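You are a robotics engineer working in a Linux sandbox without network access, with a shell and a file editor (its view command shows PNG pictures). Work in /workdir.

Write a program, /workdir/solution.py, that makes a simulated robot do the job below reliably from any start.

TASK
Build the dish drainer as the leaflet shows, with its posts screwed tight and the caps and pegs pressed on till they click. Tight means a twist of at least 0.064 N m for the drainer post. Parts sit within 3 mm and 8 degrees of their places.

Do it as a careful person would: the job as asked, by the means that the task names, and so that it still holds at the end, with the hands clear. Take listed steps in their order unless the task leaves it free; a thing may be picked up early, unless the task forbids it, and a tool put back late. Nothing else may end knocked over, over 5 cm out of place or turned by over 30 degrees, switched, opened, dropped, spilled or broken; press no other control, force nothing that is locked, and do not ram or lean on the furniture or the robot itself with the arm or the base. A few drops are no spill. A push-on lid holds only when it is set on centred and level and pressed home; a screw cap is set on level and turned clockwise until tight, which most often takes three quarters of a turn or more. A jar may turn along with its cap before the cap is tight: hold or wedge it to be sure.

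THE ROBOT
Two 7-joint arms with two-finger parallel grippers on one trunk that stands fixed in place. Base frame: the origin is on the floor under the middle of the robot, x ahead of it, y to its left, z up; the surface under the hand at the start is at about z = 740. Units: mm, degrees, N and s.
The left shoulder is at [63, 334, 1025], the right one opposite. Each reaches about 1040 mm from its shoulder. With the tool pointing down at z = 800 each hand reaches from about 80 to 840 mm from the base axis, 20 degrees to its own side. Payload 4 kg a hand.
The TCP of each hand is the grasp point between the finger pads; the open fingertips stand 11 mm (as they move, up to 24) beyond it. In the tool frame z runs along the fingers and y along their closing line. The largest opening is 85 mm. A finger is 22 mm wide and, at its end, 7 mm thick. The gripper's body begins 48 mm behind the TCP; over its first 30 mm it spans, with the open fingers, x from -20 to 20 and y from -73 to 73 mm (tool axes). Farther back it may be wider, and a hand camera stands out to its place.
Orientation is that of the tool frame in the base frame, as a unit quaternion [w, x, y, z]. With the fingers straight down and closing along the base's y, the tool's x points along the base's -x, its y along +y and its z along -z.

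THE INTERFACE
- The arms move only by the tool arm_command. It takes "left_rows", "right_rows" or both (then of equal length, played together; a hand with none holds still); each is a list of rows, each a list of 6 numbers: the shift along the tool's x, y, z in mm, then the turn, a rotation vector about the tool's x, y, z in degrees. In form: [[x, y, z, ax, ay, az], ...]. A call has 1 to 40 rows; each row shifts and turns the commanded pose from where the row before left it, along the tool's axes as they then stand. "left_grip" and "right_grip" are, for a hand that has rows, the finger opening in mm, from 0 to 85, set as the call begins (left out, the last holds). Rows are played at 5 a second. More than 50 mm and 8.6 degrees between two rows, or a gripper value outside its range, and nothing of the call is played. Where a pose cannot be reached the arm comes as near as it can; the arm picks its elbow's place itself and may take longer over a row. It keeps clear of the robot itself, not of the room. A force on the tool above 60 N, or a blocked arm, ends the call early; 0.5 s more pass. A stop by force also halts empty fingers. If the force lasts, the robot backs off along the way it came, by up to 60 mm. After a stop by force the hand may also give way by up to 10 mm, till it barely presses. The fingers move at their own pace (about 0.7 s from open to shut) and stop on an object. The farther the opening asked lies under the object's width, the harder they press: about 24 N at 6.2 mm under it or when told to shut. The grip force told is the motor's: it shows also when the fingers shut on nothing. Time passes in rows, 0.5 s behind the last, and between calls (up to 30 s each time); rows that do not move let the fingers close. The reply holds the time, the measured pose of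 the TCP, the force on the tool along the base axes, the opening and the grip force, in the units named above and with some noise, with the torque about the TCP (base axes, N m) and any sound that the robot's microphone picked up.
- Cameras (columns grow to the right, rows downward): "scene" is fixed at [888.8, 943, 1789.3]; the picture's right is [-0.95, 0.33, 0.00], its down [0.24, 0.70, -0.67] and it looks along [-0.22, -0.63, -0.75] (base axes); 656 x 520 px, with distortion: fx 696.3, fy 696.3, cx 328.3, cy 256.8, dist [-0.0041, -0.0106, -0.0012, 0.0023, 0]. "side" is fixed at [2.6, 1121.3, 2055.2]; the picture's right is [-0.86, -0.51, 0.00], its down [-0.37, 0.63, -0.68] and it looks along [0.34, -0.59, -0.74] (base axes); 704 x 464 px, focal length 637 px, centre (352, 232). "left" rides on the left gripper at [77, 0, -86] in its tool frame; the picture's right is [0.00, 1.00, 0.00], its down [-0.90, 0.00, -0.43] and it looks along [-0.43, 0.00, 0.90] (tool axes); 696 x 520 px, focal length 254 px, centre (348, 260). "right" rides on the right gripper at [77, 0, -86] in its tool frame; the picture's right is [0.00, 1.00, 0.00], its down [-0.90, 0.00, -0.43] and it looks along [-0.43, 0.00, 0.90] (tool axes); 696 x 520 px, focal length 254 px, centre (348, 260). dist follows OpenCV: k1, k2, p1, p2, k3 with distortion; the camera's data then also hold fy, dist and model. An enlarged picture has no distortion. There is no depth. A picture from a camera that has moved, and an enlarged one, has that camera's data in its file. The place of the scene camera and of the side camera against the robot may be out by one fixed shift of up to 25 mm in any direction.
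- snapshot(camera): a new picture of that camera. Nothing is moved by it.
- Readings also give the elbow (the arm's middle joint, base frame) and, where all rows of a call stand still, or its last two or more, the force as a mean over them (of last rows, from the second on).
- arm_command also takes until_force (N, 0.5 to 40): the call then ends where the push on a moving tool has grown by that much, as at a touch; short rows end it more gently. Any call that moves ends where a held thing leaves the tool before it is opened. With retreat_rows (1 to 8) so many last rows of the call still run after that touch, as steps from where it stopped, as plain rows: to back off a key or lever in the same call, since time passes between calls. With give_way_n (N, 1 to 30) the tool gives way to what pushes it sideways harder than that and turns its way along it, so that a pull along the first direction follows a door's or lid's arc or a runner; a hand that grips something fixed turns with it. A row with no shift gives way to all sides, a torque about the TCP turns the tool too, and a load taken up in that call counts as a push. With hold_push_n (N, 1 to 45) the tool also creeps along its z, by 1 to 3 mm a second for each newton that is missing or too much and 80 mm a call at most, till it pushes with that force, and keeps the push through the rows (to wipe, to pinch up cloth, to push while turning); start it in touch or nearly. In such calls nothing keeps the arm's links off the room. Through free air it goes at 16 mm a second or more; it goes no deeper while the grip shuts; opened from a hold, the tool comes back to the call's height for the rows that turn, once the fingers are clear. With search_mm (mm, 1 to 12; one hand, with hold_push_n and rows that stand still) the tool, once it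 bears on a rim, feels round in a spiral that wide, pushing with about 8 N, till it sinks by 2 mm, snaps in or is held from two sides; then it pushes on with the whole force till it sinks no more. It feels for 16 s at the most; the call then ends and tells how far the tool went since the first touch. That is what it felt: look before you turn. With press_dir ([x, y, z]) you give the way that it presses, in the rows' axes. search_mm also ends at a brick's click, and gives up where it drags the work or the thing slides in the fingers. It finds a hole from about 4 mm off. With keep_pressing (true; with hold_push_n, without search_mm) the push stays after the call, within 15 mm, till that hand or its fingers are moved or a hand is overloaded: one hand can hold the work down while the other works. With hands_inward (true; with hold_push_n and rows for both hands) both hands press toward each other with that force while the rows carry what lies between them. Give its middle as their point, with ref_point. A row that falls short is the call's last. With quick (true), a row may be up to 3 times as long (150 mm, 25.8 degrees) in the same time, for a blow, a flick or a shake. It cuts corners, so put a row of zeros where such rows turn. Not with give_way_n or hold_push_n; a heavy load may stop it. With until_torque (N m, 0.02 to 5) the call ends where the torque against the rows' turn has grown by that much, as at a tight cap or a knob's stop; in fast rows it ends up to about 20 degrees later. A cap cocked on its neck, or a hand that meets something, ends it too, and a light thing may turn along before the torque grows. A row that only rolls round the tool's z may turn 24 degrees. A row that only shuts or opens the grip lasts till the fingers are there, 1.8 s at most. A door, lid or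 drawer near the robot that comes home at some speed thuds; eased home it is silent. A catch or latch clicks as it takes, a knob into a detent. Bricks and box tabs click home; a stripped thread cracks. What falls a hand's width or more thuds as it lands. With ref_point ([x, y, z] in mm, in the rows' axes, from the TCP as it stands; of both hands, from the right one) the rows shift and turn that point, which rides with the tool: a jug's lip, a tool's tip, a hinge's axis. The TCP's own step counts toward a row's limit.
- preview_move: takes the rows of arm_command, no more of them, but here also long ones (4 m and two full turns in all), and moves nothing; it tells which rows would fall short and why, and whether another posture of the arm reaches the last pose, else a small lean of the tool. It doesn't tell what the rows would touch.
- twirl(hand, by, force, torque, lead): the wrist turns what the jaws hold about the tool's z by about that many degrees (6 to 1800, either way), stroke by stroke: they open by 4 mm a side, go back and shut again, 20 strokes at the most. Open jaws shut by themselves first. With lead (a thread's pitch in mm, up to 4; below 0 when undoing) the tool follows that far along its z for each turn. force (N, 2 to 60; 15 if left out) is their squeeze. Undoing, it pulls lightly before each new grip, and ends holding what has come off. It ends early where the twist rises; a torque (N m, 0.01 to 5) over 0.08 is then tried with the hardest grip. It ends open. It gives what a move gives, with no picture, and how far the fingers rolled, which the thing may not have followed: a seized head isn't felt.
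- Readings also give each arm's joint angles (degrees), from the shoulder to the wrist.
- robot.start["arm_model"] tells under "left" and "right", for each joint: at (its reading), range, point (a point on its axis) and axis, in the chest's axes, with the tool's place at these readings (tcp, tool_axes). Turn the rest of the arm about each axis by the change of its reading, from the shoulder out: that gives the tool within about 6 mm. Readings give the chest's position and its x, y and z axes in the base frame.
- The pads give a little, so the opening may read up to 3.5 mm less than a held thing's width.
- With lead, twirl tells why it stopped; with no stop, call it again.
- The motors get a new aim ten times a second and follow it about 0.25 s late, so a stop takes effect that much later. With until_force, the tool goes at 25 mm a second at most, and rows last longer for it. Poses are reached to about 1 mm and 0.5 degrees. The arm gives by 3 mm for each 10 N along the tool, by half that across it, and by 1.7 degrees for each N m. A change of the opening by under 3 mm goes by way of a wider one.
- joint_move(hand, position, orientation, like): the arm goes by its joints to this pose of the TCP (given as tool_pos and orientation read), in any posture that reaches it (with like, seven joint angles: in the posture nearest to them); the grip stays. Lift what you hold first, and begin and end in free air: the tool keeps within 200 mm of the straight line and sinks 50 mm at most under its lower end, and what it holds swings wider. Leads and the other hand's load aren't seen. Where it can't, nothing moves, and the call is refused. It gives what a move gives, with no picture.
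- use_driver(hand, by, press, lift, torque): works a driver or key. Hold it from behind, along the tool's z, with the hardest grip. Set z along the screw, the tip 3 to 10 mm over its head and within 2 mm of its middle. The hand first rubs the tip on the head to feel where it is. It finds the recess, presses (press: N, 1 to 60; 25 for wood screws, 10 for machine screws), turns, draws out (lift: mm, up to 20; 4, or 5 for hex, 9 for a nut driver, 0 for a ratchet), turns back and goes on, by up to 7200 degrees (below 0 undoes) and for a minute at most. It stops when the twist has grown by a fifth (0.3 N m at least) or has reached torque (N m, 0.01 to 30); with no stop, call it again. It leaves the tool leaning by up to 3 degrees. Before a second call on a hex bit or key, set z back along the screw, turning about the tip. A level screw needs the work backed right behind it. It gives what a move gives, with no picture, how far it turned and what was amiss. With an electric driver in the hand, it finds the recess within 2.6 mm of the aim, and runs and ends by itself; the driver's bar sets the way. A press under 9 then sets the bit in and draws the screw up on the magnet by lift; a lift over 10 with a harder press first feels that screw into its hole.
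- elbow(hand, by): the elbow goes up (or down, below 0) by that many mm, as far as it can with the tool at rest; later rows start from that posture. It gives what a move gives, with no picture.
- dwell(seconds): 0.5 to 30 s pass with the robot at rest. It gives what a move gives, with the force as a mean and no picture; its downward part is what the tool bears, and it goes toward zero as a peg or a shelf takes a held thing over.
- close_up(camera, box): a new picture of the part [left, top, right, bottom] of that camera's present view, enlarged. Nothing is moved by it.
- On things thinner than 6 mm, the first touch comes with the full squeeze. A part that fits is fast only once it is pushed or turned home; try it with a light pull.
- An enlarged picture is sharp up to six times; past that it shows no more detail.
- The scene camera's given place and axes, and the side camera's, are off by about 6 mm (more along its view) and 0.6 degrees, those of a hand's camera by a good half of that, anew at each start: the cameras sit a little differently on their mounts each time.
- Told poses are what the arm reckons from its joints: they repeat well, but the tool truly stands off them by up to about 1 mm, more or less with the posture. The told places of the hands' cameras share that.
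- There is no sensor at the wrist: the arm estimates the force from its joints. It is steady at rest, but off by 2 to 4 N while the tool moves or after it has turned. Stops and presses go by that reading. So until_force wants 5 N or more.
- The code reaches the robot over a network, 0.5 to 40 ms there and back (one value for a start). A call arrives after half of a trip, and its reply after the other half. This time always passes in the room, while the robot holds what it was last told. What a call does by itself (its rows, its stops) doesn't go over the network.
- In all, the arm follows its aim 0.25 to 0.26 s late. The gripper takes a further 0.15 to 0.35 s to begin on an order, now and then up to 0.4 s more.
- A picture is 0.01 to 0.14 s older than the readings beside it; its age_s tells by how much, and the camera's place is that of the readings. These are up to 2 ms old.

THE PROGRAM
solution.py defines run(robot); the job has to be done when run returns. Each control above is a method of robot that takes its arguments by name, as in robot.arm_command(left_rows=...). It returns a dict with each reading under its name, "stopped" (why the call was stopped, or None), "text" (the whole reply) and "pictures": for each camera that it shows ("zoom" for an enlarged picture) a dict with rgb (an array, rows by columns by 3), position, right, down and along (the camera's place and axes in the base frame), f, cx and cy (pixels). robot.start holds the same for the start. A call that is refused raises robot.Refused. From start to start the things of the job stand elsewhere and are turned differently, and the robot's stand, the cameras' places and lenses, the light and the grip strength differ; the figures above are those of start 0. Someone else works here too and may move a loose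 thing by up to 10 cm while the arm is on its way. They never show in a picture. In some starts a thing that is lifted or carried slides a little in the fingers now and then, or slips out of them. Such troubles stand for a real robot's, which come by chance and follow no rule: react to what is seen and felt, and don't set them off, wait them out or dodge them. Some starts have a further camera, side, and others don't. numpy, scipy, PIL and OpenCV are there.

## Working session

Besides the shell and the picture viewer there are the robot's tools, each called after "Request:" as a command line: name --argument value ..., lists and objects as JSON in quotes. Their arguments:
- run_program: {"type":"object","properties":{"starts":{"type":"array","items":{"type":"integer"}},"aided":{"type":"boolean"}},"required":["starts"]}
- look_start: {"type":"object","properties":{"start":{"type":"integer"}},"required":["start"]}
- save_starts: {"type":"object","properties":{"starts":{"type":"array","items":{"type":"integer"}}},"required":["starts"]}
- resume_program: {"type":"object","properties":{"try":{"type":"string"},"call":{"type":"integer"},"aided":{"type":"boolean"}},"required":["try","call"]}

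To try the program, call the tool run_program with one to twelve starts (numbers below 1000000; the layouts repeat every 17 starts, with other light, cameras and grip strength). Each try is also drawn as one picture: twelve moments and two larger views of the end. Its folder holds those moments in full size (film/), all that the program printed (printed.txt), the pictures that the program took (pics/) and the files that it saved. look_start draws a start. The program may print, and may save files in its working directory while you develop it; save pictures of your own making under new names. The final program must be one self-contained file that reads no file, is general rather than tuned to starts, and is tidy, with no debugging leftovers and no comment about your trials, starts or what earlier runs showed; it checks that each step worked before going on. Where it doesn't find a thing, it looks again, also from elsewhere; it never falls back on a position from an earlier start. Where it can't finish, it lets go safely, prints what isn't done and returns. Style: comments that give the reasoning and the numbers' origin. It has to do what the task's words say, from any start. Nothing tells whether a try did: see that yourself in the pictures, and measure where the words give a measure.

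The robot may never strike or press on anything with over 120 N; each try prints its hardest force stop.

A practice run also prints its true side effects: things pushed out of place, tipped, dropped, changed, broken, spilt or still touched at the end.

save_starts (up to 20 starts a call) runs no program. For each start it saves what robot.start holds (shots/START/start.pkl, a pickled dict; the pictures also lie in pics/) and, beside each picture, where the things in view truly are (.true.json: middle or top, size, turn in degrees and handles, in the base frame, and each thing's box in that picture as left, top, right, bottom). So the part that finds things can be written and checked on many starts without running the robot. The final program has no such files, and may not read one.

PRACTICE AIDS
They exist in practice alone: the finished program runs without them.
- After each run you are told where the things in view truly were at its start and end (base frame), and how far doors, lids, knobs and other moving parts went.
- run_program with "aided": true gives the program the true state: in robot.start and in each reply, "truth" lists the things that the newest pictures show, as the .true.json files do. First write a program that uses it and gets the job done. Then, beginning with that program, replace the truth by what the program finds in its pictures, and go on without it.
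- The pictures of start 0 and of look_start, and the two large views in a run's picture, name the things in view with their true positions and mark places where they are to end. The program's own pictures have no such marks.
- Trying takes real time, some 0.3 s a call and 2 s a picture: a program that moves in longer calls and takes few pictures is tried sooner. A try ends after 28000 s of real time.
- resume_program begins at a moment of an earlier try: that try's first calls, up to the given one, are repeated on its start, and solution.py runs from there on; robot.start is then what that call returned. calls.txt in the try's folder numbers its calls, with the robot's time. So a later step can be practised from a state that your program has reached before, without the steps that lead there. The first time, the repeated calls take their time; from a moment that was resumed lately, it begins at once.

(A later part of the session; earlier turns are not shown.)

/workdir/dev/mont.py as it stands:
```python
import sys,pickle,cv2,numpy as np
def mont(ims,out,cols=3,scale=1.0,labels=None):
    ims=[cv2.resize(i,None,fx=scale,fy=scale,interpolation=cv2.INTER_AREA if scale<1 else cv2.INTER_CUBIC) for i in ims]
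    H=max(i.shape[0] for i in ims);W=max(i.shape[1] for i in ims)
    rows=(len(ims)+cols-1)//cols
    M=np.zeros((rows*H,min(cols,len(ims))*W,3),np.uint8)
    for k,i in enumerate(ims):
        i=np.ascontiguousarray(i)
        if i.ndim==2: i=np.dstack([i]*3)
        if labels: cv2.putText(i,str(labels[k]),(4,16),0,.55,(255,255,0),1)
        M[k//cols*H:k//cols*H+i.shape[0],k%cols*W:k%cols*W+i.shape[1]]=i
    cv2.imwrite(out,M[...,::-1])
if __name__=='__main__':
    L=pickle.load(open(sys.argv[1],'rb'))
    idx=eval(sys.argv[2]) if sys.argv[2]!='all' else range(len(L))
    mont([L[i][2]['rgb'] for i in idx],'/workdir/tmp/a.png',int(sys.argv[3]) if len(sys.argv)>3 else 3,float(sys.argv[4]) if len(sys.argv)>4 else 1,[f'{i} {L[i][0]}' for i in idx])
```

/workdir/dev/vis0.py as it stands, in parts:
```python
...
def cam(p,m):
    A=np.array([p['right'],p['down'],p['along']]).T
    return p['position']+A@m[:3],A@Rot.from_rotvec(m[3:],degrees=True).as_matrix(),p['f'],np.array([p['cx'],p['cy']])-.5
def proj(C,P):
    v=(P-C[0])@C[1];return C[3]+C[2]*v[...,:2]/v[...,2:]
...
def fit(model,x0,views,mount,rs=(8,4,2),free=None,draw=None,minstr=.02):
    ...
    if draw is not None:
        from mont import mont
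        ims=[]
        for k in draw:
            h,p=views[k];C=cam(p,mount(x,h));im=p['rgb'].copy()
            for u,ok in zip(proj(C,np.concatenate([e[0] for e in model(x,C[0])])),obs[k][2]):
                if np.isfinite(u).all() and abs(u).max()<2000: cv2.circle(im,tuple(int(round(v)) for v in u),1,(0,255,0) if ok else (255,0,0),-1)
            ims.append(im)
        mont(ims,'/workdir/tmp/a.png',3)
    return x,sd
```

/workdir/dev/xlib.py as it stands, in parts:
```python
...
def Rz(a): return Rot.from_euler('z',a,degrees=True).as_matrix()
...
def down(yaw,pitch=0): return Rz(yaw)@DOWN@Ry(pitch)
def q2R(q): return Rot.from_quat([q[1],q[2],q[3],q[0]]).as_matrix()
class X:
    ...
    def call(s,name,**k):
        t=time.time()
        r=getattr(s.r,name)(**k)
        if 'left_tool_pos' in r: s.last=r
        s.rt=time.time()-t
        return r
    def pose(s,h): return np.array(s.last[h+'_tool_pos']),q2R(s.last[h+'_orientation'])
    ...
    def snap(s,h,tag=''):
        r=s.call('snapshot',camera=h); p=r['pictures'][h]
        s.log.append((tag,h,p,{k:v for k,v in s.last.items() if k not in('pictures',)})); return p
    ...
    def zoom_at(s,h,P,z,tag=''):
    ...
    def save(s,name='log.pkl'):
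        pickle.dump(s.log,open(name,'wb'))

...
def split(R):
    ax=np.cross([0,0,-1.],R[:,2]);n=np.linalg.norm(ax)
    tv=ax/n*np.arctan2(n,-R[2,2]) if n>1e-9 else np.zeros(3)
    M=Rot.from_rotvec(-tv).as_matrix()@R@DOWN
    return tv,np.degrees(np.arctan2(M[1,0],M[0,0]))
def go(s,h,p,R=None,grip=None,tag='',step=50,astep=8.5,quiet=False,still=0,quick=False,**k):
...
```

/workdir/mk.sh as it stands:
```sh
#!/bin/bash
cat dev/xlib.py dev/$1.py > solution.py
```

Request:
resume_program --try "005_start11" --call 46

```text
start 11: the program crashed; ended at 80 s after 11 calls; force stops 0; side effects: none; picture: runs/008_start11/film.png
truly, at the start (base frame, mm): drainer base middle [524.0, -18.0, 753.0], turned -93.0 degrees; plate hoop middle [505.0, 374.0, 789.0], turned -90.0 degrees; plate hoop middle [505.0, 332.0, 789.0], turned -90.0 degrees; plate hoop middle [505.0, 290.0, 789.0], turned -90.0 degrees; plate hoop middle [505.0, 248.0, 789.0], turned -90.0 degrees; plate hoop middle [505.0, 206.0, 789.0], turned -90.0 degrees; drainer shelf middle [489.0, -287.0, 767.0], turned -85.0 degrees; cutlery cup middle [762.0, -353.0, 783.0], turned -12.0 degrees; drainer post middle [625.0, 372.0, 812.0], turned -90.0 degrees; ball cap middle [331.0, 98.0, 751.0], turned 135.0 degrees; drainer post middle [625.0, 317.0, 812.0], turned -90.0 degrees; ball cap middle [582.0, 194.0, 759.0], turned 176.0 degrees; drainer post middle [625.0, 262.0, 812.0], turned -90.0 degrees; ball cap middle [386.0, 352.0, 759.0], turned 146.0 degrees; drainer post middle [625.0, 207.0, 812.0], turned -90.0 degrees; ball cap middle [371.0, -61.0, 751.0], turned 92.0 degrees
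truly, at the end (base frame, mm): drainer base middle [524.0, -18.0, 753.0], turned -93.0 degrees; plate hoop middle [505.0, 374.0, 789.0], turned -90.0 degrees; plate hoop middle [505.0, 332.0, 789.0], turned -90.0 degrees; plate hoop middle [505.0, 290.0, 789.0], turned -90.0 degrees; plate hoop middle [505.0, 248.0, 789.0], turned -90.0 degrees; plate hoop middle [525.0, -6.0, 793.0], turned -93.0 degrees; drainer shelf middle [489.0, -287.0, 767.0], turned -85.0 degrees; cutlery cup middle [762.0, -353.0, 783.0], turned -12.0 degrees; drainer post middle [625.0, 372.0, 812.0], turned -90.0 degrees; ball cap middle [331.0, 98.0, 751.0], turned 135.0 degrees; drainer post middle [625.0, 317.0, 812.0], turned -90.0 degrees; ball cap middle [582.0, 194.0, 759.0], turned 176.0 degrees; drainer post middle [625.0, 262.0, 812.0], turned -90.0 degrees; ball cap middle [386.0, 352.0, 759.0], turned 146.0 degrees; drainer post middle [434.0, -53.0, 823.0], turned -100.0 degrees; ball cap middle [371.0, -61.0, 751.0], turned 92.0 degrees
d by as much as was asked; the commanded pose now lies on the row's line, as far along as the tool got
push left t 61.4 p [434.2 -53.  870.5] rv [ -0.1  -0.1 -75.2] F [-1.4, -1.9, 4.7] T [0.0, 0.13, 0.05] w 14.0 40.2 stop None rt 1.9
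roll left t 66.7 p [434.4 -53.1 869.6] rv [  0.   -0.2 -15.2] F [-3.0, -0.2, 0.7] T [0.02, -0.63, 0.13] w 14.0 40.0 stop stopped in row 15 (left hand): the torque grew by the amount asked; the commanded pose is now the measured one rt 14.5
     stopped in row 15 (left hand): the torque grew by the amount asked; the commanded pose is now the measured one
[14.7, 57.1, -65.1, 81.2, 52.4, 74.4, 112.0]
open left t 68.3 p [434.3 -53.1 869.6] rv [  0.   -0.3 -15.2] F [-2.8, -1.5, 0.1] T [-0.03, -0.65, 0.19] w 23.8 0.1 stop None rt 3.4
back left t 73.1 p [434.7 -53.6 869.8] rv [  0.1  -0.2 -75. ] F [-1.5, -1.4, -0.2] T [0.24, -0.22, 0.01] w 23.8 0.1 stop None rt 5.1
[81.2, 58.9, 75.1, 84.2, -57.0, 80.2, -109.0]
shut left t 74.2 p [434.5 -53.5 869.5] rv [  0.1  -0.1 -75.2] F [-1.7, -1.1, -0.4] T [0.11, -0.12, -0.04] w 14.0 36.6 stop None rt 2.1
roll left t 79.2 p [434.6 -53.2 869. ] rv [ 0.1 -0.5 13. ] F [-0.8, -0.6, 2.2] T [0.02, -0.19, 0.09] w 14.0 37.1 stop stopped in row 15 (left hand): the torque grew by the amount asked; the commanded pose is now the measured one rt 15.8
     stopped in row 15 (left hand): the torque grew by the amount asked; the commanded pose is now the measured one
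[18.0, 52.2, -54.9, 81.4, 44.2, 69.0, 88.8]
open left t 80.3 p [434.5 -53.1 868.9] rv [ 0.1 -0.5 13. ] F [-0.6, -0.5, 0.3] T [0.03, -0.27, 0.1] w 23.8 0.0 stop None rt 2.4
Traceback (most recent call last):
  File "solution.py", line 139, in run
    x.rel(h,[[0,0,0,0,0,-50]]*6,tag='back',quick=True) if k==1 else x.rel(h,[[0,0,0,0,0,-23.076]]*13,tag='back')
    ~~~~~^^^^^^^^^^^^^^^^^^^^^^^^^^^^^^^^^^^^^^^^^^^^^
  File "solution.py", line 44, in rel
    r=s.call('arm_command',**{h+'_rows':rows},**k); s.show(h,tag); return r
  File "solution.py", line 14, in call
    r=getattr(s.r,name)(**k)
Refused: row 1 steps farther than a row can; nothing moved
```

```bash
cd /workdir; cat runs/008_start11/printed.txt | cut -c1-200 | sed 's/left t//;s/stop None//' | head -42
```

```text
up  53.5 p [434.8 -57.2 884.6] rv [-0.1  0.  90. ] F [1.3, 1.2, -3.1] T [-0.05, 0.34, 0.19] w 14.0 40.3  rt 1.3
 n24 dt5.5 err[ 0.51  0.06 -0.1 ]  59.0 p [435.1 -53.  881.9] rv [  0.    0.2 -75. ] F [2.0, -0.3, -0.8] T [0.11, 0.13, 0.25] w 14.0 39.6  rt 10.1
[82.7, 68.2, 91.6, 82.9, -68.3, 94.2, -103.6]
down  60.5 p [434.1 -53.1 870.5] rv [  0.   -0.1 -75. ] F [0.8, -0.8, 1.5] T [-0.01, 0.16, 0.03] w 14.0 39.9 stop stopped in row 3 (left hand): the force on the tool changed by as much as was as
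     stopped in row 3 (left hand): the force on the tool changed by as much as was asked; the commanded pose now lies on the row's line, as far along as the tool got
push  61.4 p [434.2 -53.  870.5] rv [ -0.1  -0.1 -75.2] F [-1.4, -1.9, 4.7] T [0.0, 0.13, 0.05] w 14.0 40.2  rt 1.9
roll  66.7 p [434.4 -53.1 869.6] rv [  0.   -0.2 -15.2] F [-3.0, -0.2, 0.7] T [0.02, -0.63, 0.13] w 14.0 40.0 stop stopped in row 15 (left hand): the torque grew by the amount asked; the command
     stopped in row 15 (left hand): the torque grew by the amount asked; the commanded pose is now the measured one
[14.7, 57.1, -65.1, 81.2, 52.4, 74.4, 112.0]
open  68.3 p [434.3 -53.1 869.6] rv [  0.   -0.3 -15.2] F [-2.8, -1.5, 0.1] T [-0.03, -0.65, 0.19] w 23.8 0.1  rt 3.4
back  73.1 p [434.7 -53.6 869.8] rv [  0.1  -0.2 -75. ] F [-1.5, -1.4, -0.2] T [0.24, -0.22, 0.01] w 23.8 0.1  rt 5.1
[81.2, 58.9, 75.1, 84.2, -57.0, 80.2, -109.0]
shut  74.2 p [434.5 -53.5 869.5] rv [  0.1  -0.1 -75.2] F [-1.7, -1.1, -0.4] T [0.11, -0.12, -0.04] w 14.0 36.6  rt 2.1
roll  79.2 p [434.6 -53.2 869. ] rv [ 0.1 -0.5 13. ] F [-0.8, -0.6, 2.2] T [0.02, -0.19, 0.09] w 14.0 37.1 stop stopped in row 15 (left hand): the torque grew by the amount asked; the commanded 
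     stopped in row 15 (left hand): the torque grew by the amount asked; the commanded pose is now the measured one
[18.0, 52.2, -54.9, 81.4, 44.2, 69.0, 88.8]
open  80.3 p [434.5 -53.1 868.9] rv [ 0.1 -0.5 13. ] F [-0.6, -0.5, 0.3] T [0.03, -0.27, 0.1] w 23.8 0.0  rt 2.4
Traceback (most recent call last):
  File "solution.py", line 139, in run
    x.rel(h,[[0,0,0,0,0,-50]]*6,tag='back',quick=True) if k==1 else x.rel(h,[[0,0,0,0,0,-23.076]]*13,tag='back')
    ~~~~~^^^^^^^^^^^^^^^^^^^^^^^^^^^^^^^^^^^^^^^^^^^^^
  File "solution.py", line 44, in rel
    r=s.call('arm_command',**{h+'_rows':rows},**k); s.show(h,tag); return r
  File "solution.py", line 14, in call
    r=getattr(s.r,name)(**k)
Refused: row 1 steps farther than a row can; nothing moved
```

```bash
cd /workdir; cat > dev/e4.py <<'EOF'
def run(robot):
    x=X(robot);h='left'
    x.cams={'scene':pickle.load(open('/workdir/shots/11/start.pkl','rb'))['pictures']['scene']}
    def st(tag):
        r=x.last;ex=[l for l in r['text'].split('\n') if not l.startswith(('left_','right_','chest','t:')) and 'joints allow' not in l]
        print(tag,r['t'],r['left_tool_pos'],'yaw %.1f'%split(x.pose(h)[1])[1],'Tz',r['left_torque'][2],r['left_contact_force'],r['left_finger_force'],r['left_joint angles'][6],[e[:60] for e in ex])
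    def rel(rows,tag,**k):
        x.call('arm_command',left_rows=rows,**k);st(tag)
    rel([[0,0,0,0,0,-23.]]*12,'back')
    rel([[0]*6],'shut',left_grip=4)
    rel([[0,0,20/360,0,0,20]]*15,'roll')
    rel([[0]*6],'open',left_grip=24)
    rel([[0,0,0,0,0,-23.]]*13,'back')
    rel([[0]*6],'shut',left_grip=4)
    rel([[0,0,20/360,0,0,20]]*7,'roll')
    for k in range(20):
        rel([[0,0,8/360,0,0,8]],'r%d'%k)
    x.zoom_at('scene',[434,-53,770],6,'tw')
    rel([[0]*6],'open',left_grip=35)
    x.save()
EOF
./mk.sh e4
```

```text
(no output)
```

Request:
resume_program --try "008_start11" --call 10

```text
start 11: the program ran to its end; ended at 51 s after 29 calls; force stops 0; side effects: dr hoop3 is still touched; picture: runs/009_start11/film.png
truly, at the start (base frame, mm): drainer base middle [524.0, -18.0, 753.0], turned -93.0 degrees; plate hoop middle [505.0, 374.0, 789.0], turned -90.0 degrees; plate hoop middle [505.0, 332.0, 789.0], turned -90.0 degrees; plate hoop middle [505.0, 290.0, 789.0], turned -90.0 degrees; plate hoop middle [505.0, 248.0, 789.0], turned -90.0 degrees; plate hoop middle [505.0, 206.0, 789.0], turned -90.0 degrees; drainer shelf middle [489.0, -287.0, 767.0], turned -85.0 degrees; cutlery cup middle [762.0, -353.0, 783.0], turned -12.0 degrees; drainer post middle [625.0, 372.0, 812.0], turned -90.0 degrees; ball cap middle [331.0, 98.0, 751.0], turned 135.0 degrees; drainer post middle [625.0, 317.0, 812.0], turned -90.0 degrees; ball cap middle [582.0, 194.0, 759.0], turned 176.0 degrees; drainer post middle [625.0, 262.0, 812.0], turned -90.0 degrees; ball cap middle [386.0, 352.0, 759.0], turned 146.0 degrees; drainer post middle [625.0, 207.0, 812.0], turned -90.0 degrees; ball cap middle [371.0, -61.0, 751.0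], turned 92.0 degrees
truly, at the end (base frame, mm): drainer base middle [717.0, -92.0, 753.0], turned -120.0 degrees; plate hoop middle [663.0, 274.0, 789.0], turned -152.0 degrees; plate hoop middle [619.0, 250.0, 789.0], turned -152.0 degrees; plate hoop middle [589.0, 235.0, 789.0], turned -152.0 degrees; plate hoop middle [546.0, 211.0, 789.0], turned -152.0 degrees; plate hoop middle [512.0, 192.0, 789.0], turned -152.0 degrees; drainer shelf middle [491.0, -305.0, 767.0], turned -91.0 degrees; cutlery cup middle [762.0, -353.0, 783.0], turned -12.0 degrees; drainer post middle [715.0, 166.0, 812.0], turned -143.0 degrees; ball cap middle [390.0, -46.0, 751.0], turned -155.0 degrees; drainer post middle [667.0, 140.0, 812.0], turned -152.0 degrees; ball cap middle [540.0, 118.0, 759.0], turned 117.0 degrees; drainer post middle [619.0, 113.0, 812.0], turned -147.0 degrees; ball cap middle [557.0, 379.0, 759.0], turned 77.0 degrees; drainer post middle [570.0, 87.0, 812.0], turned -150.0 degrees; ball cap middle [371.0, -61.0, 751.0], turned 92.0 degrees
back 20.6 [503.0, 205.7, 839.1] yaw 41.8 Tz -1.15 [-5.8, -0.6, 2.9] 40.2 -173.3 ['left hand out of reach, approached as far as the arm can: ro']
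shut 21.7 [501.6, 204.8, 839.1] yaw 39.9 Tz -1.04 [-4.0, -0.5, 2.6] 39.7 -171.5 []
roll 26.0 [506.3, 206.9, 838.9] yaw 104.2 Tz 0.18 [-1.5, 0.0, 0.9] 16.0 12.3 []
open 27.3 [504.6, 206.9, 837.0] yaw 103.6 Tz -0.15 [-1.5, 0.1, -1.5] 0.1 13.1 []
back 31.9 [504.7, 205.0, 837.3] yaw 42.2 Tz -0.39 [-0.7, -2.1, 1.6] 9.3 -175.2 []
shut 33.2 [503.8, 205.7, 837.4] yaw 40.9 Tz -0.91 [-2.5, -0.7, 5.9] 37.0 -173.6 []
roll 35.5 [504.4, 206.2, 836.2] yaw -97.1 Tz -0.11 [-0.7, 0.2, -0.7] 10.2 -78.9 []
r0 36.2 [504.4, 206.5, 836.4] yaw -104.3 Tz 0.15 [0.5, 1.9, -0.5] 20.6 -72.9 []
r1 37.0 [504.2, 206.4, 836.4] yaw -112.3 Tz 0.09 [-1.6, 0.1, 0.7] 19.4 -66.5 []
r2 37.7 [503.8, 206.1, 836.3] yaw -120.4 Tz 0.14 [-1.6, -1.3, -1.3] 19.9 -60.4 []
r3 38.4 [504.0, 206.5, 836.5] yaw -128.6 Tz 0.2 [-1.2, -1.3, -1.2] 20.5 -53.8 []
r4 39.1 [503.8, 206.6, 836.7] yaw -136.2 Tz 0.17 [0.1, -0.1, 0.2] 21.3 -47.5 []
r5 39.8 [504.7, 206.4, 836.7] yaw -144.6 Tz 0.24 [0.4, 0.9, -2.3] 21.4 -40.8 []
r6 40.5 [504.4, 207.3, 836.9] yaw -152.3 Tz 0.29 [0.5, -0.5, -2.4] 22.1 -34.6 []
r7 41.2 [503.9, 207.2, 837.0] yaw -160.5 Tz 0.24 [-1.1, -0.2, -1.5] 21.3 -28.0 []
r8 42.0 [504.3, 206.5, 837.1] yaw -168.2 Tz 0.12 [-1.6, -1.0, 0.0] 24.0 -22.2 []
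r9 42.7 [504.3, 206.6, 836.8] yaw -176.4 Tz 0.18 [-3.1, -0.1, 2.2] 24.8 -15.6 []
r10 43.4 [504.0, 206.5, 836.8] yaw 175.5 Tz 0.14 [-0.3, -0.2, -0.7] 20.3 -9.2 []
r11 44.1 [504.1, 206.9, 836.8] yaw 167.8 Tz 0.26 [-2.2, 0.1, -0.5] 21.9 -3.0 []
r12 44.8 [504.4, 206.9, 837.0] yaw 159.7 Tz 0.07 [-0.1, -0.2, -1.9] 20.7 3.3 []
r13 45.5 [503.8, 206.5, 837.0] yaw 151.5 Tz 0.2 [-0.1, -0.5, -0.4] 21.2 9.7 []
r14 46.2 [504.6, 206.1, 837.1] yaw 143.3 Tz 0.34 [-0.6, -1.3, 0.5] 23.6 16.7 []
r15 47.0 [503.6, 207.0, 836.6] yaw 135.7 Tz 0.3 [-0.8, -0.3, 0.2] 23.8 22.8 []
r16 47.7 [505.2, 206.2, 837.0] yaw 127.4 Tz 0.33 [-1.1, -0.9, 0.8] 22.7 29.4 []
r17 48.4 [504.5, 206.7, 836.7] yaw 119.7 Tz 0.21 [-1.2, -0.8, 0.0] 22.4 35.6 []
r18 49.1 [504.2, 206.4, 836.8] yaw 111.3 Tz 0.02 [0.6, 1.2, -0.9] 22.5 42.0 []
r19 49.8 [504.1, 206.2, 836.8] yaw 103.6 Tz 0.28 [2.1, 0.7, -0.8] 22.1 48.1 []
open 51.1 [504.4, 206.9, 836.5] yaw 102.7 Tz -0.32 [1.2, 0.5, -2.6] 0.0 49.0 []
```

```bash
cd /workdir; cat runs/008_start11/calls.txt | tail -5; cat runs/009_start11/printed.txt | head -12
```

```text
52 68.3 s arm_command
53 73.1 s arm_command
54 74.2 s arm_command
55 79.2 s arm_command
56 80.3 s arm_command
back 20.6 [503.0, 205.7, 839.1] yaw 41.8 Tz -1.15 [-5.8, -0.6, 2.9] 40.2 -173.3 ['left hand out of reach, approached as far as the arm can: ro']
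shut 21.7 [501.6, 204.8, 839.1] yaw 39.9 Tz -1.04 [-4.0, -0.5, 2.6] 39.7 -171.5 []
roll 26.0 [506.3, 206.9, 838.9] yaw 104.2 Tz 0.18 [-1.5, 0.0, 0.9] 16.0 12.3 []
open 27.3 [504.6, 206.9, 837.0] yaw 103.6 Tz -0.15 [-1.5, 0.1, -1.5] 0.1 13.1 []
back 31.9 [504.7, 205.0, 837.3] yaw 42.2 Tz -0.39 [-0.7, -2.1, 1.6] 9.3 -175.2 []
shut 33.2 [503.8, 205.7, 837.4] yaw 40.9 Tz -0.91 [-2.5, -0.7, 5.9] 37.0 -173.6 []
roll 35.5 [504.4, 206.2, 836.2] yaw -97.1 Tz -0.11 [-0.7, 0.2, -0.7] 10.2 -78.9 []
r0 36.2 [504.4, 206.5, 836.4] yaw -104.3 Tz 0.15 [0.5, 1.9, -0.5] 20.6 -72.9 []
r1 37.0 [504.2, 206.4, 836.4] yaw -112.3 Tz 0.09 [-1.6, 0.1, 0.7] 19.4 -66.5 []
r2 37.7 [503.8, 206.1, 836.3] yaw -120.4 Tz 0.14 [-1.6, -1.3, -1.3] 19.9 -60.4 []
r3 38.4 [504.0, 206.5, 836.5] yaw -128.6 Tz 0.2 [-1.2, -1.3, -1.2] 20.5 -53.8 []
r4 39.1 [503.8, 206.6, 836.7] yaw -136.2 Tz 0.17 [0.1, -0.1, 0.2] 21.3 -47.5 []
```

Request:
resume_program --try "008_start11" --call 56

```text
start 11: the program ran to its end; ended at 115 s after 29 calls; force stops 0; side effects: none; picture: runs/010_start11/film.png
truly, at the start (base frame, mm): drainer base middle [524.0, -18.0, 753.0], turned -93.0 degrees; plate hoop middle [505.0, 374.0, 789.0], turned -90.0 degrees; plate hoop middle [505.0, 332.0, 789.0], turned -90.0 degrees; plate hoop middle [505.0, 290.0, 789.0], turned -90.0 degrees; plate hoop middle [505.0, 248.0, 789.0], turned -90.0 degrees; plate hoop middle [505.0, 206.0, 789.0], turned -90.0 degrees; drainer shelf middle [489.0, -287.0, 767.0], turned -85.0 degrees; cutlery cup middle [762.0, -353.0, 783.0], turned -12.0 degrees; drainer post middle [625.0, 372.0, 812.0], turned -90.0 degrees; ball cap middle [331.0, 98.0, 751.0], turned 135.0 degrees; drainer post middle [625.0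, 317.0, 812.0], turned -90.0 degrees; ball cap middle [582.0, 194.0, 759.0], turned 176.0 degrees; drainer post middle [625.0, 262.0, 812.0], turned -90.0 degrees; ball cap middle [386.0, 352.0, 759.0], turned 146.0 degrees; drainer post middle [625.0, 207.0, 812.0], turned -90.0 degrees; ball cap middle [371.0, -61.0, 751.0], turned 92.0 degrees
truly, at the end (base frame, mm): drainer base middle [524.0, -18.0, 753.0], turned -93.0 degrees; plate hoop middle [505.0, 374.0, 789.0], turned -90.0 degrees; plate hoop middle [505.0, 332.0, 789.0], turned -90.0 degrees; plate hoop middle [505.0, 290.0, 789.0], turned -90.0 degrees; plate hoop middle [505.0, 248.0, 789.0], turned -90.0 degrees; plate hoop middle [525.0, -6.0, 793.0], turned -93.0 degrees; drainer shelf middle [489.0, -287.0, 767.0], turned -85.0 degrees; cutlery cup middle [762.0, -353.0, 783.0], turned -12.0 degrees; drainer post middle [625.0, 372.0, 812.0], turned -90.0 degrees; ball cap middle [331.0, 98.0, 751.0], turned 135.0 degrees; drainer post middle [625.0, 317.0, 812.0], turned -90.0 degrees; ball cap middle [582.0, 194.0, 759.0], turned 176.0 degrees; drainer post middle [625.0, 262.0, 812.0], turned -90.0 degrees; ball cap middle [386.0, 352.0, 759.0], turned 146.0 degrees; drainer post middle [434.0, -53.0, 822.0], turned 105.0 degrees; ball cap middle [371.0, -61.0, 751.0], turned 92.0 degrees
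back 84.2 [433.9, -53.8, 868.3] yaw -98.9 Tz 0.0 [-1.1, 0.0, 0.9] 0.1 -87.8 []
shut 85.3 [434.2, -53.0, 868.0] yaw -98.9 Tz -0.07 [-1.3, 0.1, 1.4] 35.9 -87.8 []
roll 89.9 [434.3, -53.0, 867.2] yaw -39.3 Tz 0.37 [-2.2, 0.3, 4.7] 36.0 134.1 []
open 91.1 [434.2, -53.0, 867.2] yaw -39.2 Tz 0.41 [-1.3, -0.5, 1.4] 0.0 134.1 []
back 95.8 [434.5, -53.1, 867.2] yaw -100.0 Tz -0.26 [-1.1, 1.7, -1.7] 0.0 -89.0 []
shut 97.1 [434.1, -53.3, 866.7] yaw -100.0 Tz -0.21 [-0.5, 1.4, -0.8] 37.8 -88.9 []
roll 99.3 [434.0, -52.7, 866.4] yaw 119.7 Tz -0.25 [-0.4, 1.2, 0.1] 38.2 -7.4 []
r0 100.0 [434.0, -52.7, 866.4] yaw 112.0 Tz -0.15 [0.5, 0.6, -0.4] 38.7 -0.6 []
r1 100.7 [434.0, -52.7, 866.3] yaw 103.9 Tz -0.07 [0.7, 0.6, 0.2] 37.7 6.5 []
r2 101.4 [434.1, -52.6, 866.3] yaw 96.2 Tz -0.21 [-0.4, 0.4, -2.1] 38.3 13.3 []
r3 102.1 [434.0, -52.6, 866.3] yaw 87.9 Tz -0.06 [0.4, 0.1, -0.2] 38.6 20.5 []
r4 102.9 [434.1, -52.6, 866.3] yaw 80.0 Tz -0.13 [0.4, -0.4, -0.5] 38.4 27.5 []
r5 103.6 [434.1, -52.7, 866.3] yaw 72.4 Tz 0.15 [0.7, -1.2, -0.9] 37.8 34.1 []
r6 104.3 [434.4, -52.4, 866.3] yaw 64.2 Tz 0.21 [-1.5, 3.7, 1.3] 38.3 40.5 []
r7 105.1 [434.1, -52.9, 866.3] yaw 56.2 Tz 0.12 [-1.6, 0.6, -0.3] 38.0 47.6 []
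r8 105.8 [434.3, -52.7, 866.3] yaw 48.2 Tz 0.12 [0.5, 1.6, 0.5] 38.1 54.7 []
r9 106.6 [434.1, -52.9, 866.3] yaw 40.3 Tz 0.17 [-1.0, 0.9, -1.1] 37.6 61.7 []
r10 107.3 [434.5, -52.6, 866.3] yaw 32.0 Tz 0.18 [0.2, -0.4, 0.1] 37.7 69.2 []
r11 108.0 [434.3, -52.8, 866.3] yaw 24.2 Tz 0.24 [-0.7, -0.4, 1.3] 38.0 76.2 []
r12 108.7 [434.3, -52.9, 866.3] yaw 16.2 Tz 0.22 [-1.6, -0.3, 0.3] 37.3 83.4 []
r13 109.4 [434.3, -52.9, 866.3] yaw 8.4 Tz 0.26 [-1.9, 0.7, 0.8] 38.3 90.6 []
r14 110.2 [434.5, -52.9, 866.4] yaw 0.2 Tz 0.41 [-1.9, 0.3, 1.9] 38.4 97.3 []
r15 110.9 [434.3, -52.9, 866.4] yaw -8.0 Tz 0.42 [-1.6, -0.5, 2.1] 37.9 104.9 []
r16 111.6 [434.5, -53.0, 866.4] yaw -15.7 Tz 0.37 [-1.1, -0.3, 1.8] 37.6 111.9 []
r17 112.3 [434.4, -53.0, 866.4] yaw -23.8 Tz 0.42 [-1.6, 0.0, 2.1] 37.3 119.4 []
r18 113.0 [434.4, -53.0, 866.4] yaw -31.7 Tz 0.32 [-2.4, 0.7, 2.6] 38.1 126.7 []
r19 113.7 [434.2, -53.0, 866.4] yaw -39.7 Tz 0.43 [-1.7, -0.7, 2.6] 37.9 134.1 []
open 115.1 [434.2, -53.0, 866.4] yaw -40.2 Tz 0.31 [-2.1, -1.0, 2.4] 0.1 134.6 []
```

```bash
cd /workdir
cat > dev/reach.py <<'EOF'
import json,glob,numpy as np
from xlib import *
def D(h,p,z):
    return np.linalg.norm(np.array([p[0],p[1],z+309.5])-[60,330 if h=='l' else -330,1025])
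for i in range(17):
    seen={}
    for f in glob.glob(f'shots/{i}/pics/*.true.json'):
        for t in json.load(open(f))['things']: seen[(t['name'],tuple(t['centre']))]=t
    by={}
    for k in sorted(seen): by.setdefault(k[0],[]).append(seen[k])
    b=by['drainer base'][0];T=lambda x,y:np.array(b['centre'])+Rz(b['yaw'])@[x,y,0]
    f=lambda P,z:' '.join('%d/%d'%(D('l',p,z),D('r',p,z)) for p in P)
    print(i,'hoop',f([T(-138,0),T(-14,0)],865),'| stud',f([T(a,c) for a in(40,138) for c in(-88,88)],885),'| ctr',f([T(89,0)],990),'|| posts',f([t['centre'] for t in by['drainer post']][:1],880),'shelf',f([by['drainer shelf'][0]['centre']],790),'cup',f([by['cutlery cup'][0]['centre']],830),'cap',max(int(min(D('l',t['centre'],770),D('r',t['centre'],770))) for t in by['ball cap']))
EOF
python3 dev/reach.py
cat > dev/g6.py <<'EOF'
from vis0 import *
from mont import mont
from xlib import q2R
L=pickle.load(open('runs/005_start11/log.pkl','rb'));ims=[]
for k,ax in((0,0),(1,1)):
    t,h,p,r=L[k];C=cam(p,np.zeros(6));R=q2R(r['right_orientation']);s=2
    U,Z=np.meshgrid(np.arange(-120,120,1/s),np.arange(-230,50,1/s))
    P=r['right_tool_pos']+U[...,None]*R[:,ax]+Z[...,None]*R[:,2]
    u=proj(C,P).astype(np.float32);im=cv2.remap(p['rgb'],u[...,0],u[...,1],cv2.INTER_CUBIC);im=((im/255.)**.55*255).astype(np.uint8)
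    for v in range(-120,120,20): im[::4,(v+120)*s]=(255,255,0);cv2.putText(im,str(v),((v+120)*s,12),0,.35,(0,0,255))
    for v in range(-220,50,20): im[(v+230)*s,::4]=(255,255,0);cv2.putText(im,str(v),(0,(v+230)*s),0,.35,(0,0,255))
    ims.append(im)
mont(ims,'tmp/a.png',2,1.3)
EOF
python3 dev/g6.py
```

```text
0 hoop 530/562 640/643 | stud 727/636 672/745 814/717 765/815 | ctr 770/756 || posts 688/902 shelf 938/726 cup 679/374 cap 606
1 hoop 578/586 655/525 | stud 644/435 758/591 723/409 826/573 | ctr 765/543 || posts 621/816 shelf 841/440 cup 1041/667 cap 538
2 hoop 435/679 487/587 | stud 462/498 591/623 532/435 648/574 | ctr 594/570 || posts 516/811 shelf 598/286 cup 830/386 cap 343
3 hoop 465/569 541/487 | stud 535/399 643/536 616/351 712/501 | ctr 658/492 || posts 522/693 shelf 772/376 cup 1021/547 cap 452
4 hoop 501/341 531/444 | stud 635/479 485/532 678/571 541/616 | ctr 620/584 || posts 522/693 shelf 753/335 cup 948/506 cap 522
5 hoop 703/386 606/431 | stud 635/535 519/406 579/590 449/475 | ctr 582/541 || posts 539/699 shelf 812/397 cup 935/336 cap 358
6 hoop 444/636 504/545 | stud 484/457 608/583 558/396 668/537 | ctr 614/534 || posts 498/766 shelf 667/376 cup 750/237 cap 530
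7 hoop 548/667 446/582 | stud 370/624 469/491 298/581 415/434 | ctr 437/570 || posts 493/805 shelf 577/414 cup 778/311 cap 605
8 hoop 594/708 485/622 | stud 414/663 495/530 333/618 429/472 | ctr 463/606 || posts 543/829 shelf 550/442 cup 797/444 cap 543
9 hoop 462/593 533/509 | stud 522/420 636/556 601/369 702/518 | ctr 648/509 || posts 508/729 shelf 709/366 cup 936/639 cap 610
10 hoop 646/661 721/614 | stud 705/524 825/688 781/509 891/677 | ctr 826/634 || posts 674/772 shelf 1071/659 cup 824/370 cap 671
11 hoop 537/668 591/587 | stud 561/495 696/634 629/443 752/595 | ctr 690/579 || posts 601/796 shelf 755/437 cup 986/711 cap 542
12 hoop 488/687 538/600 | stud 508/509 643/640 575/450 697/595 | ctr 639/585 || posts 545/798 shelf 722/411 cup 1009/685 cap 635
13 hoop 510/641 575/564 | stud 556/472 679/616 630/426 742/582 | ctr 683/563 || posts 601/796 shelf 754/442 cup 912/446 cap 513
14 hoop 561/583 635/515 | stud 621/424 738/576 699/392 805/552 | ctr 744/528 || posts 584/695 shelf 965/562 cup 1018/438 cap 600
15 hoop 520/711 570/630 | stud 538/537 675/677 605/484 729/636 | ctr 669/619 || posts 592/831 shelf 702/420 cup 849/376 cap 728
16 hoop 541/669 600/594 | stud 574/501 705/646 645/456 764/612 | ctr 702/591 || posts 600/797 shelf 788/446 cup 1065/736 cap 443
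```

View /workdir/tmp/a.png

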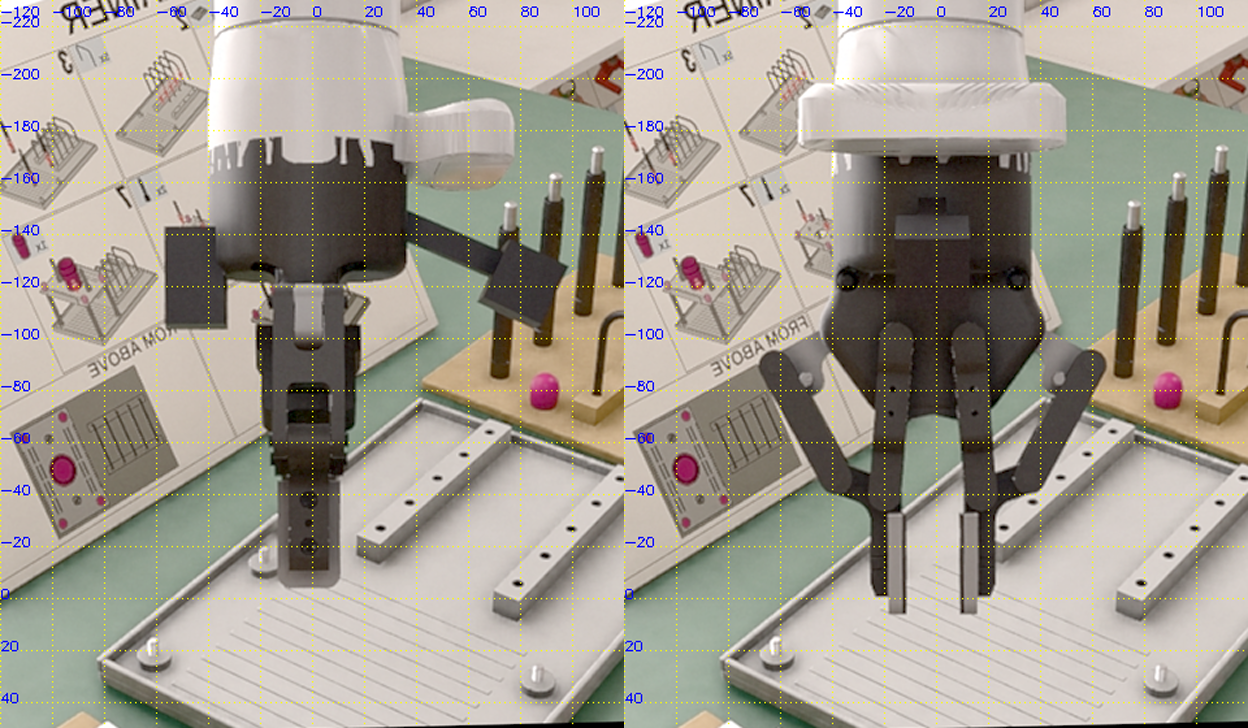

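```bash
cd /workdir
cat > dev/e5.py <<'EOF'
def run(robot):
    x=X(robot);t0=time.time();print('T0',t0)
    for c in ('left','right','scene'): x.log.append(('start',c,robot.start['pictures'][c],{k:v for k,v in robot.start.items() if k!='pictures'}))
    b=[t for t in robot.start['truth'] if t['name']=='drainer base'][0]
    H=np.array([*b['centre'][:2],767])+Rz(b['yaw'])@[-76,0,0]
    def view(h,T,yaw,d,z,tag,pitch=0,off=8):
        R=down(yaw,pitch)
        dirn=R@np.array([-np.sin(np.radians(off)),0,np.cos(np.radians(off))])
        c=np.array(T)-dirn*d
        x.go(h,c-R@[77,0,-86],R,quick=True,quiet=True);x.zoom_at(h,T,z,tag)
    x.go('right',[430,-470,1020],down(270),quick=True,quiet=True);x.snap('right','survey')
    for p,yaw in (([430,480,1020],90),([540,290,1020],90),([430,130,1020],270)):
        x.go('left',p,down(yaw),quick=True,quiet=True);x.snap('left','survey')
    hd=np.degrees(np.arctan2(H[1]-330,H[0]-60))
    view('left',H,hd+270,300,2,'cal',off=0);view('left',H,hd+180,270,2,'cal',pitch=-20,off=15);view('left',H,hd+90,230,1.6,'cal',off=20)
    x.go('left',[380,480,1000],down(180),quick=True,quiet=True)
    for p,yaw in (([540,-280,1020],270),([430,-120,1020],90)):
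        x.go('right',p,down(yaw),quick=True,quiet=True);x.snap('right','survey')
    hd=np.degrees(np.arctan2(H[1]+330,H[0]-60))
    view('right',H,hd+90,300,2,'cal',off=0);view('right',H,hd+180,270,2,'cal',pitch=-20,off=15);view('right',H,hd+270,230,1.6,'cal',off=20)
    x.save();print('T1',time.time()-t0,x.last['t'])
EOF
./mk.sh e5
```

```text
(no output)
```

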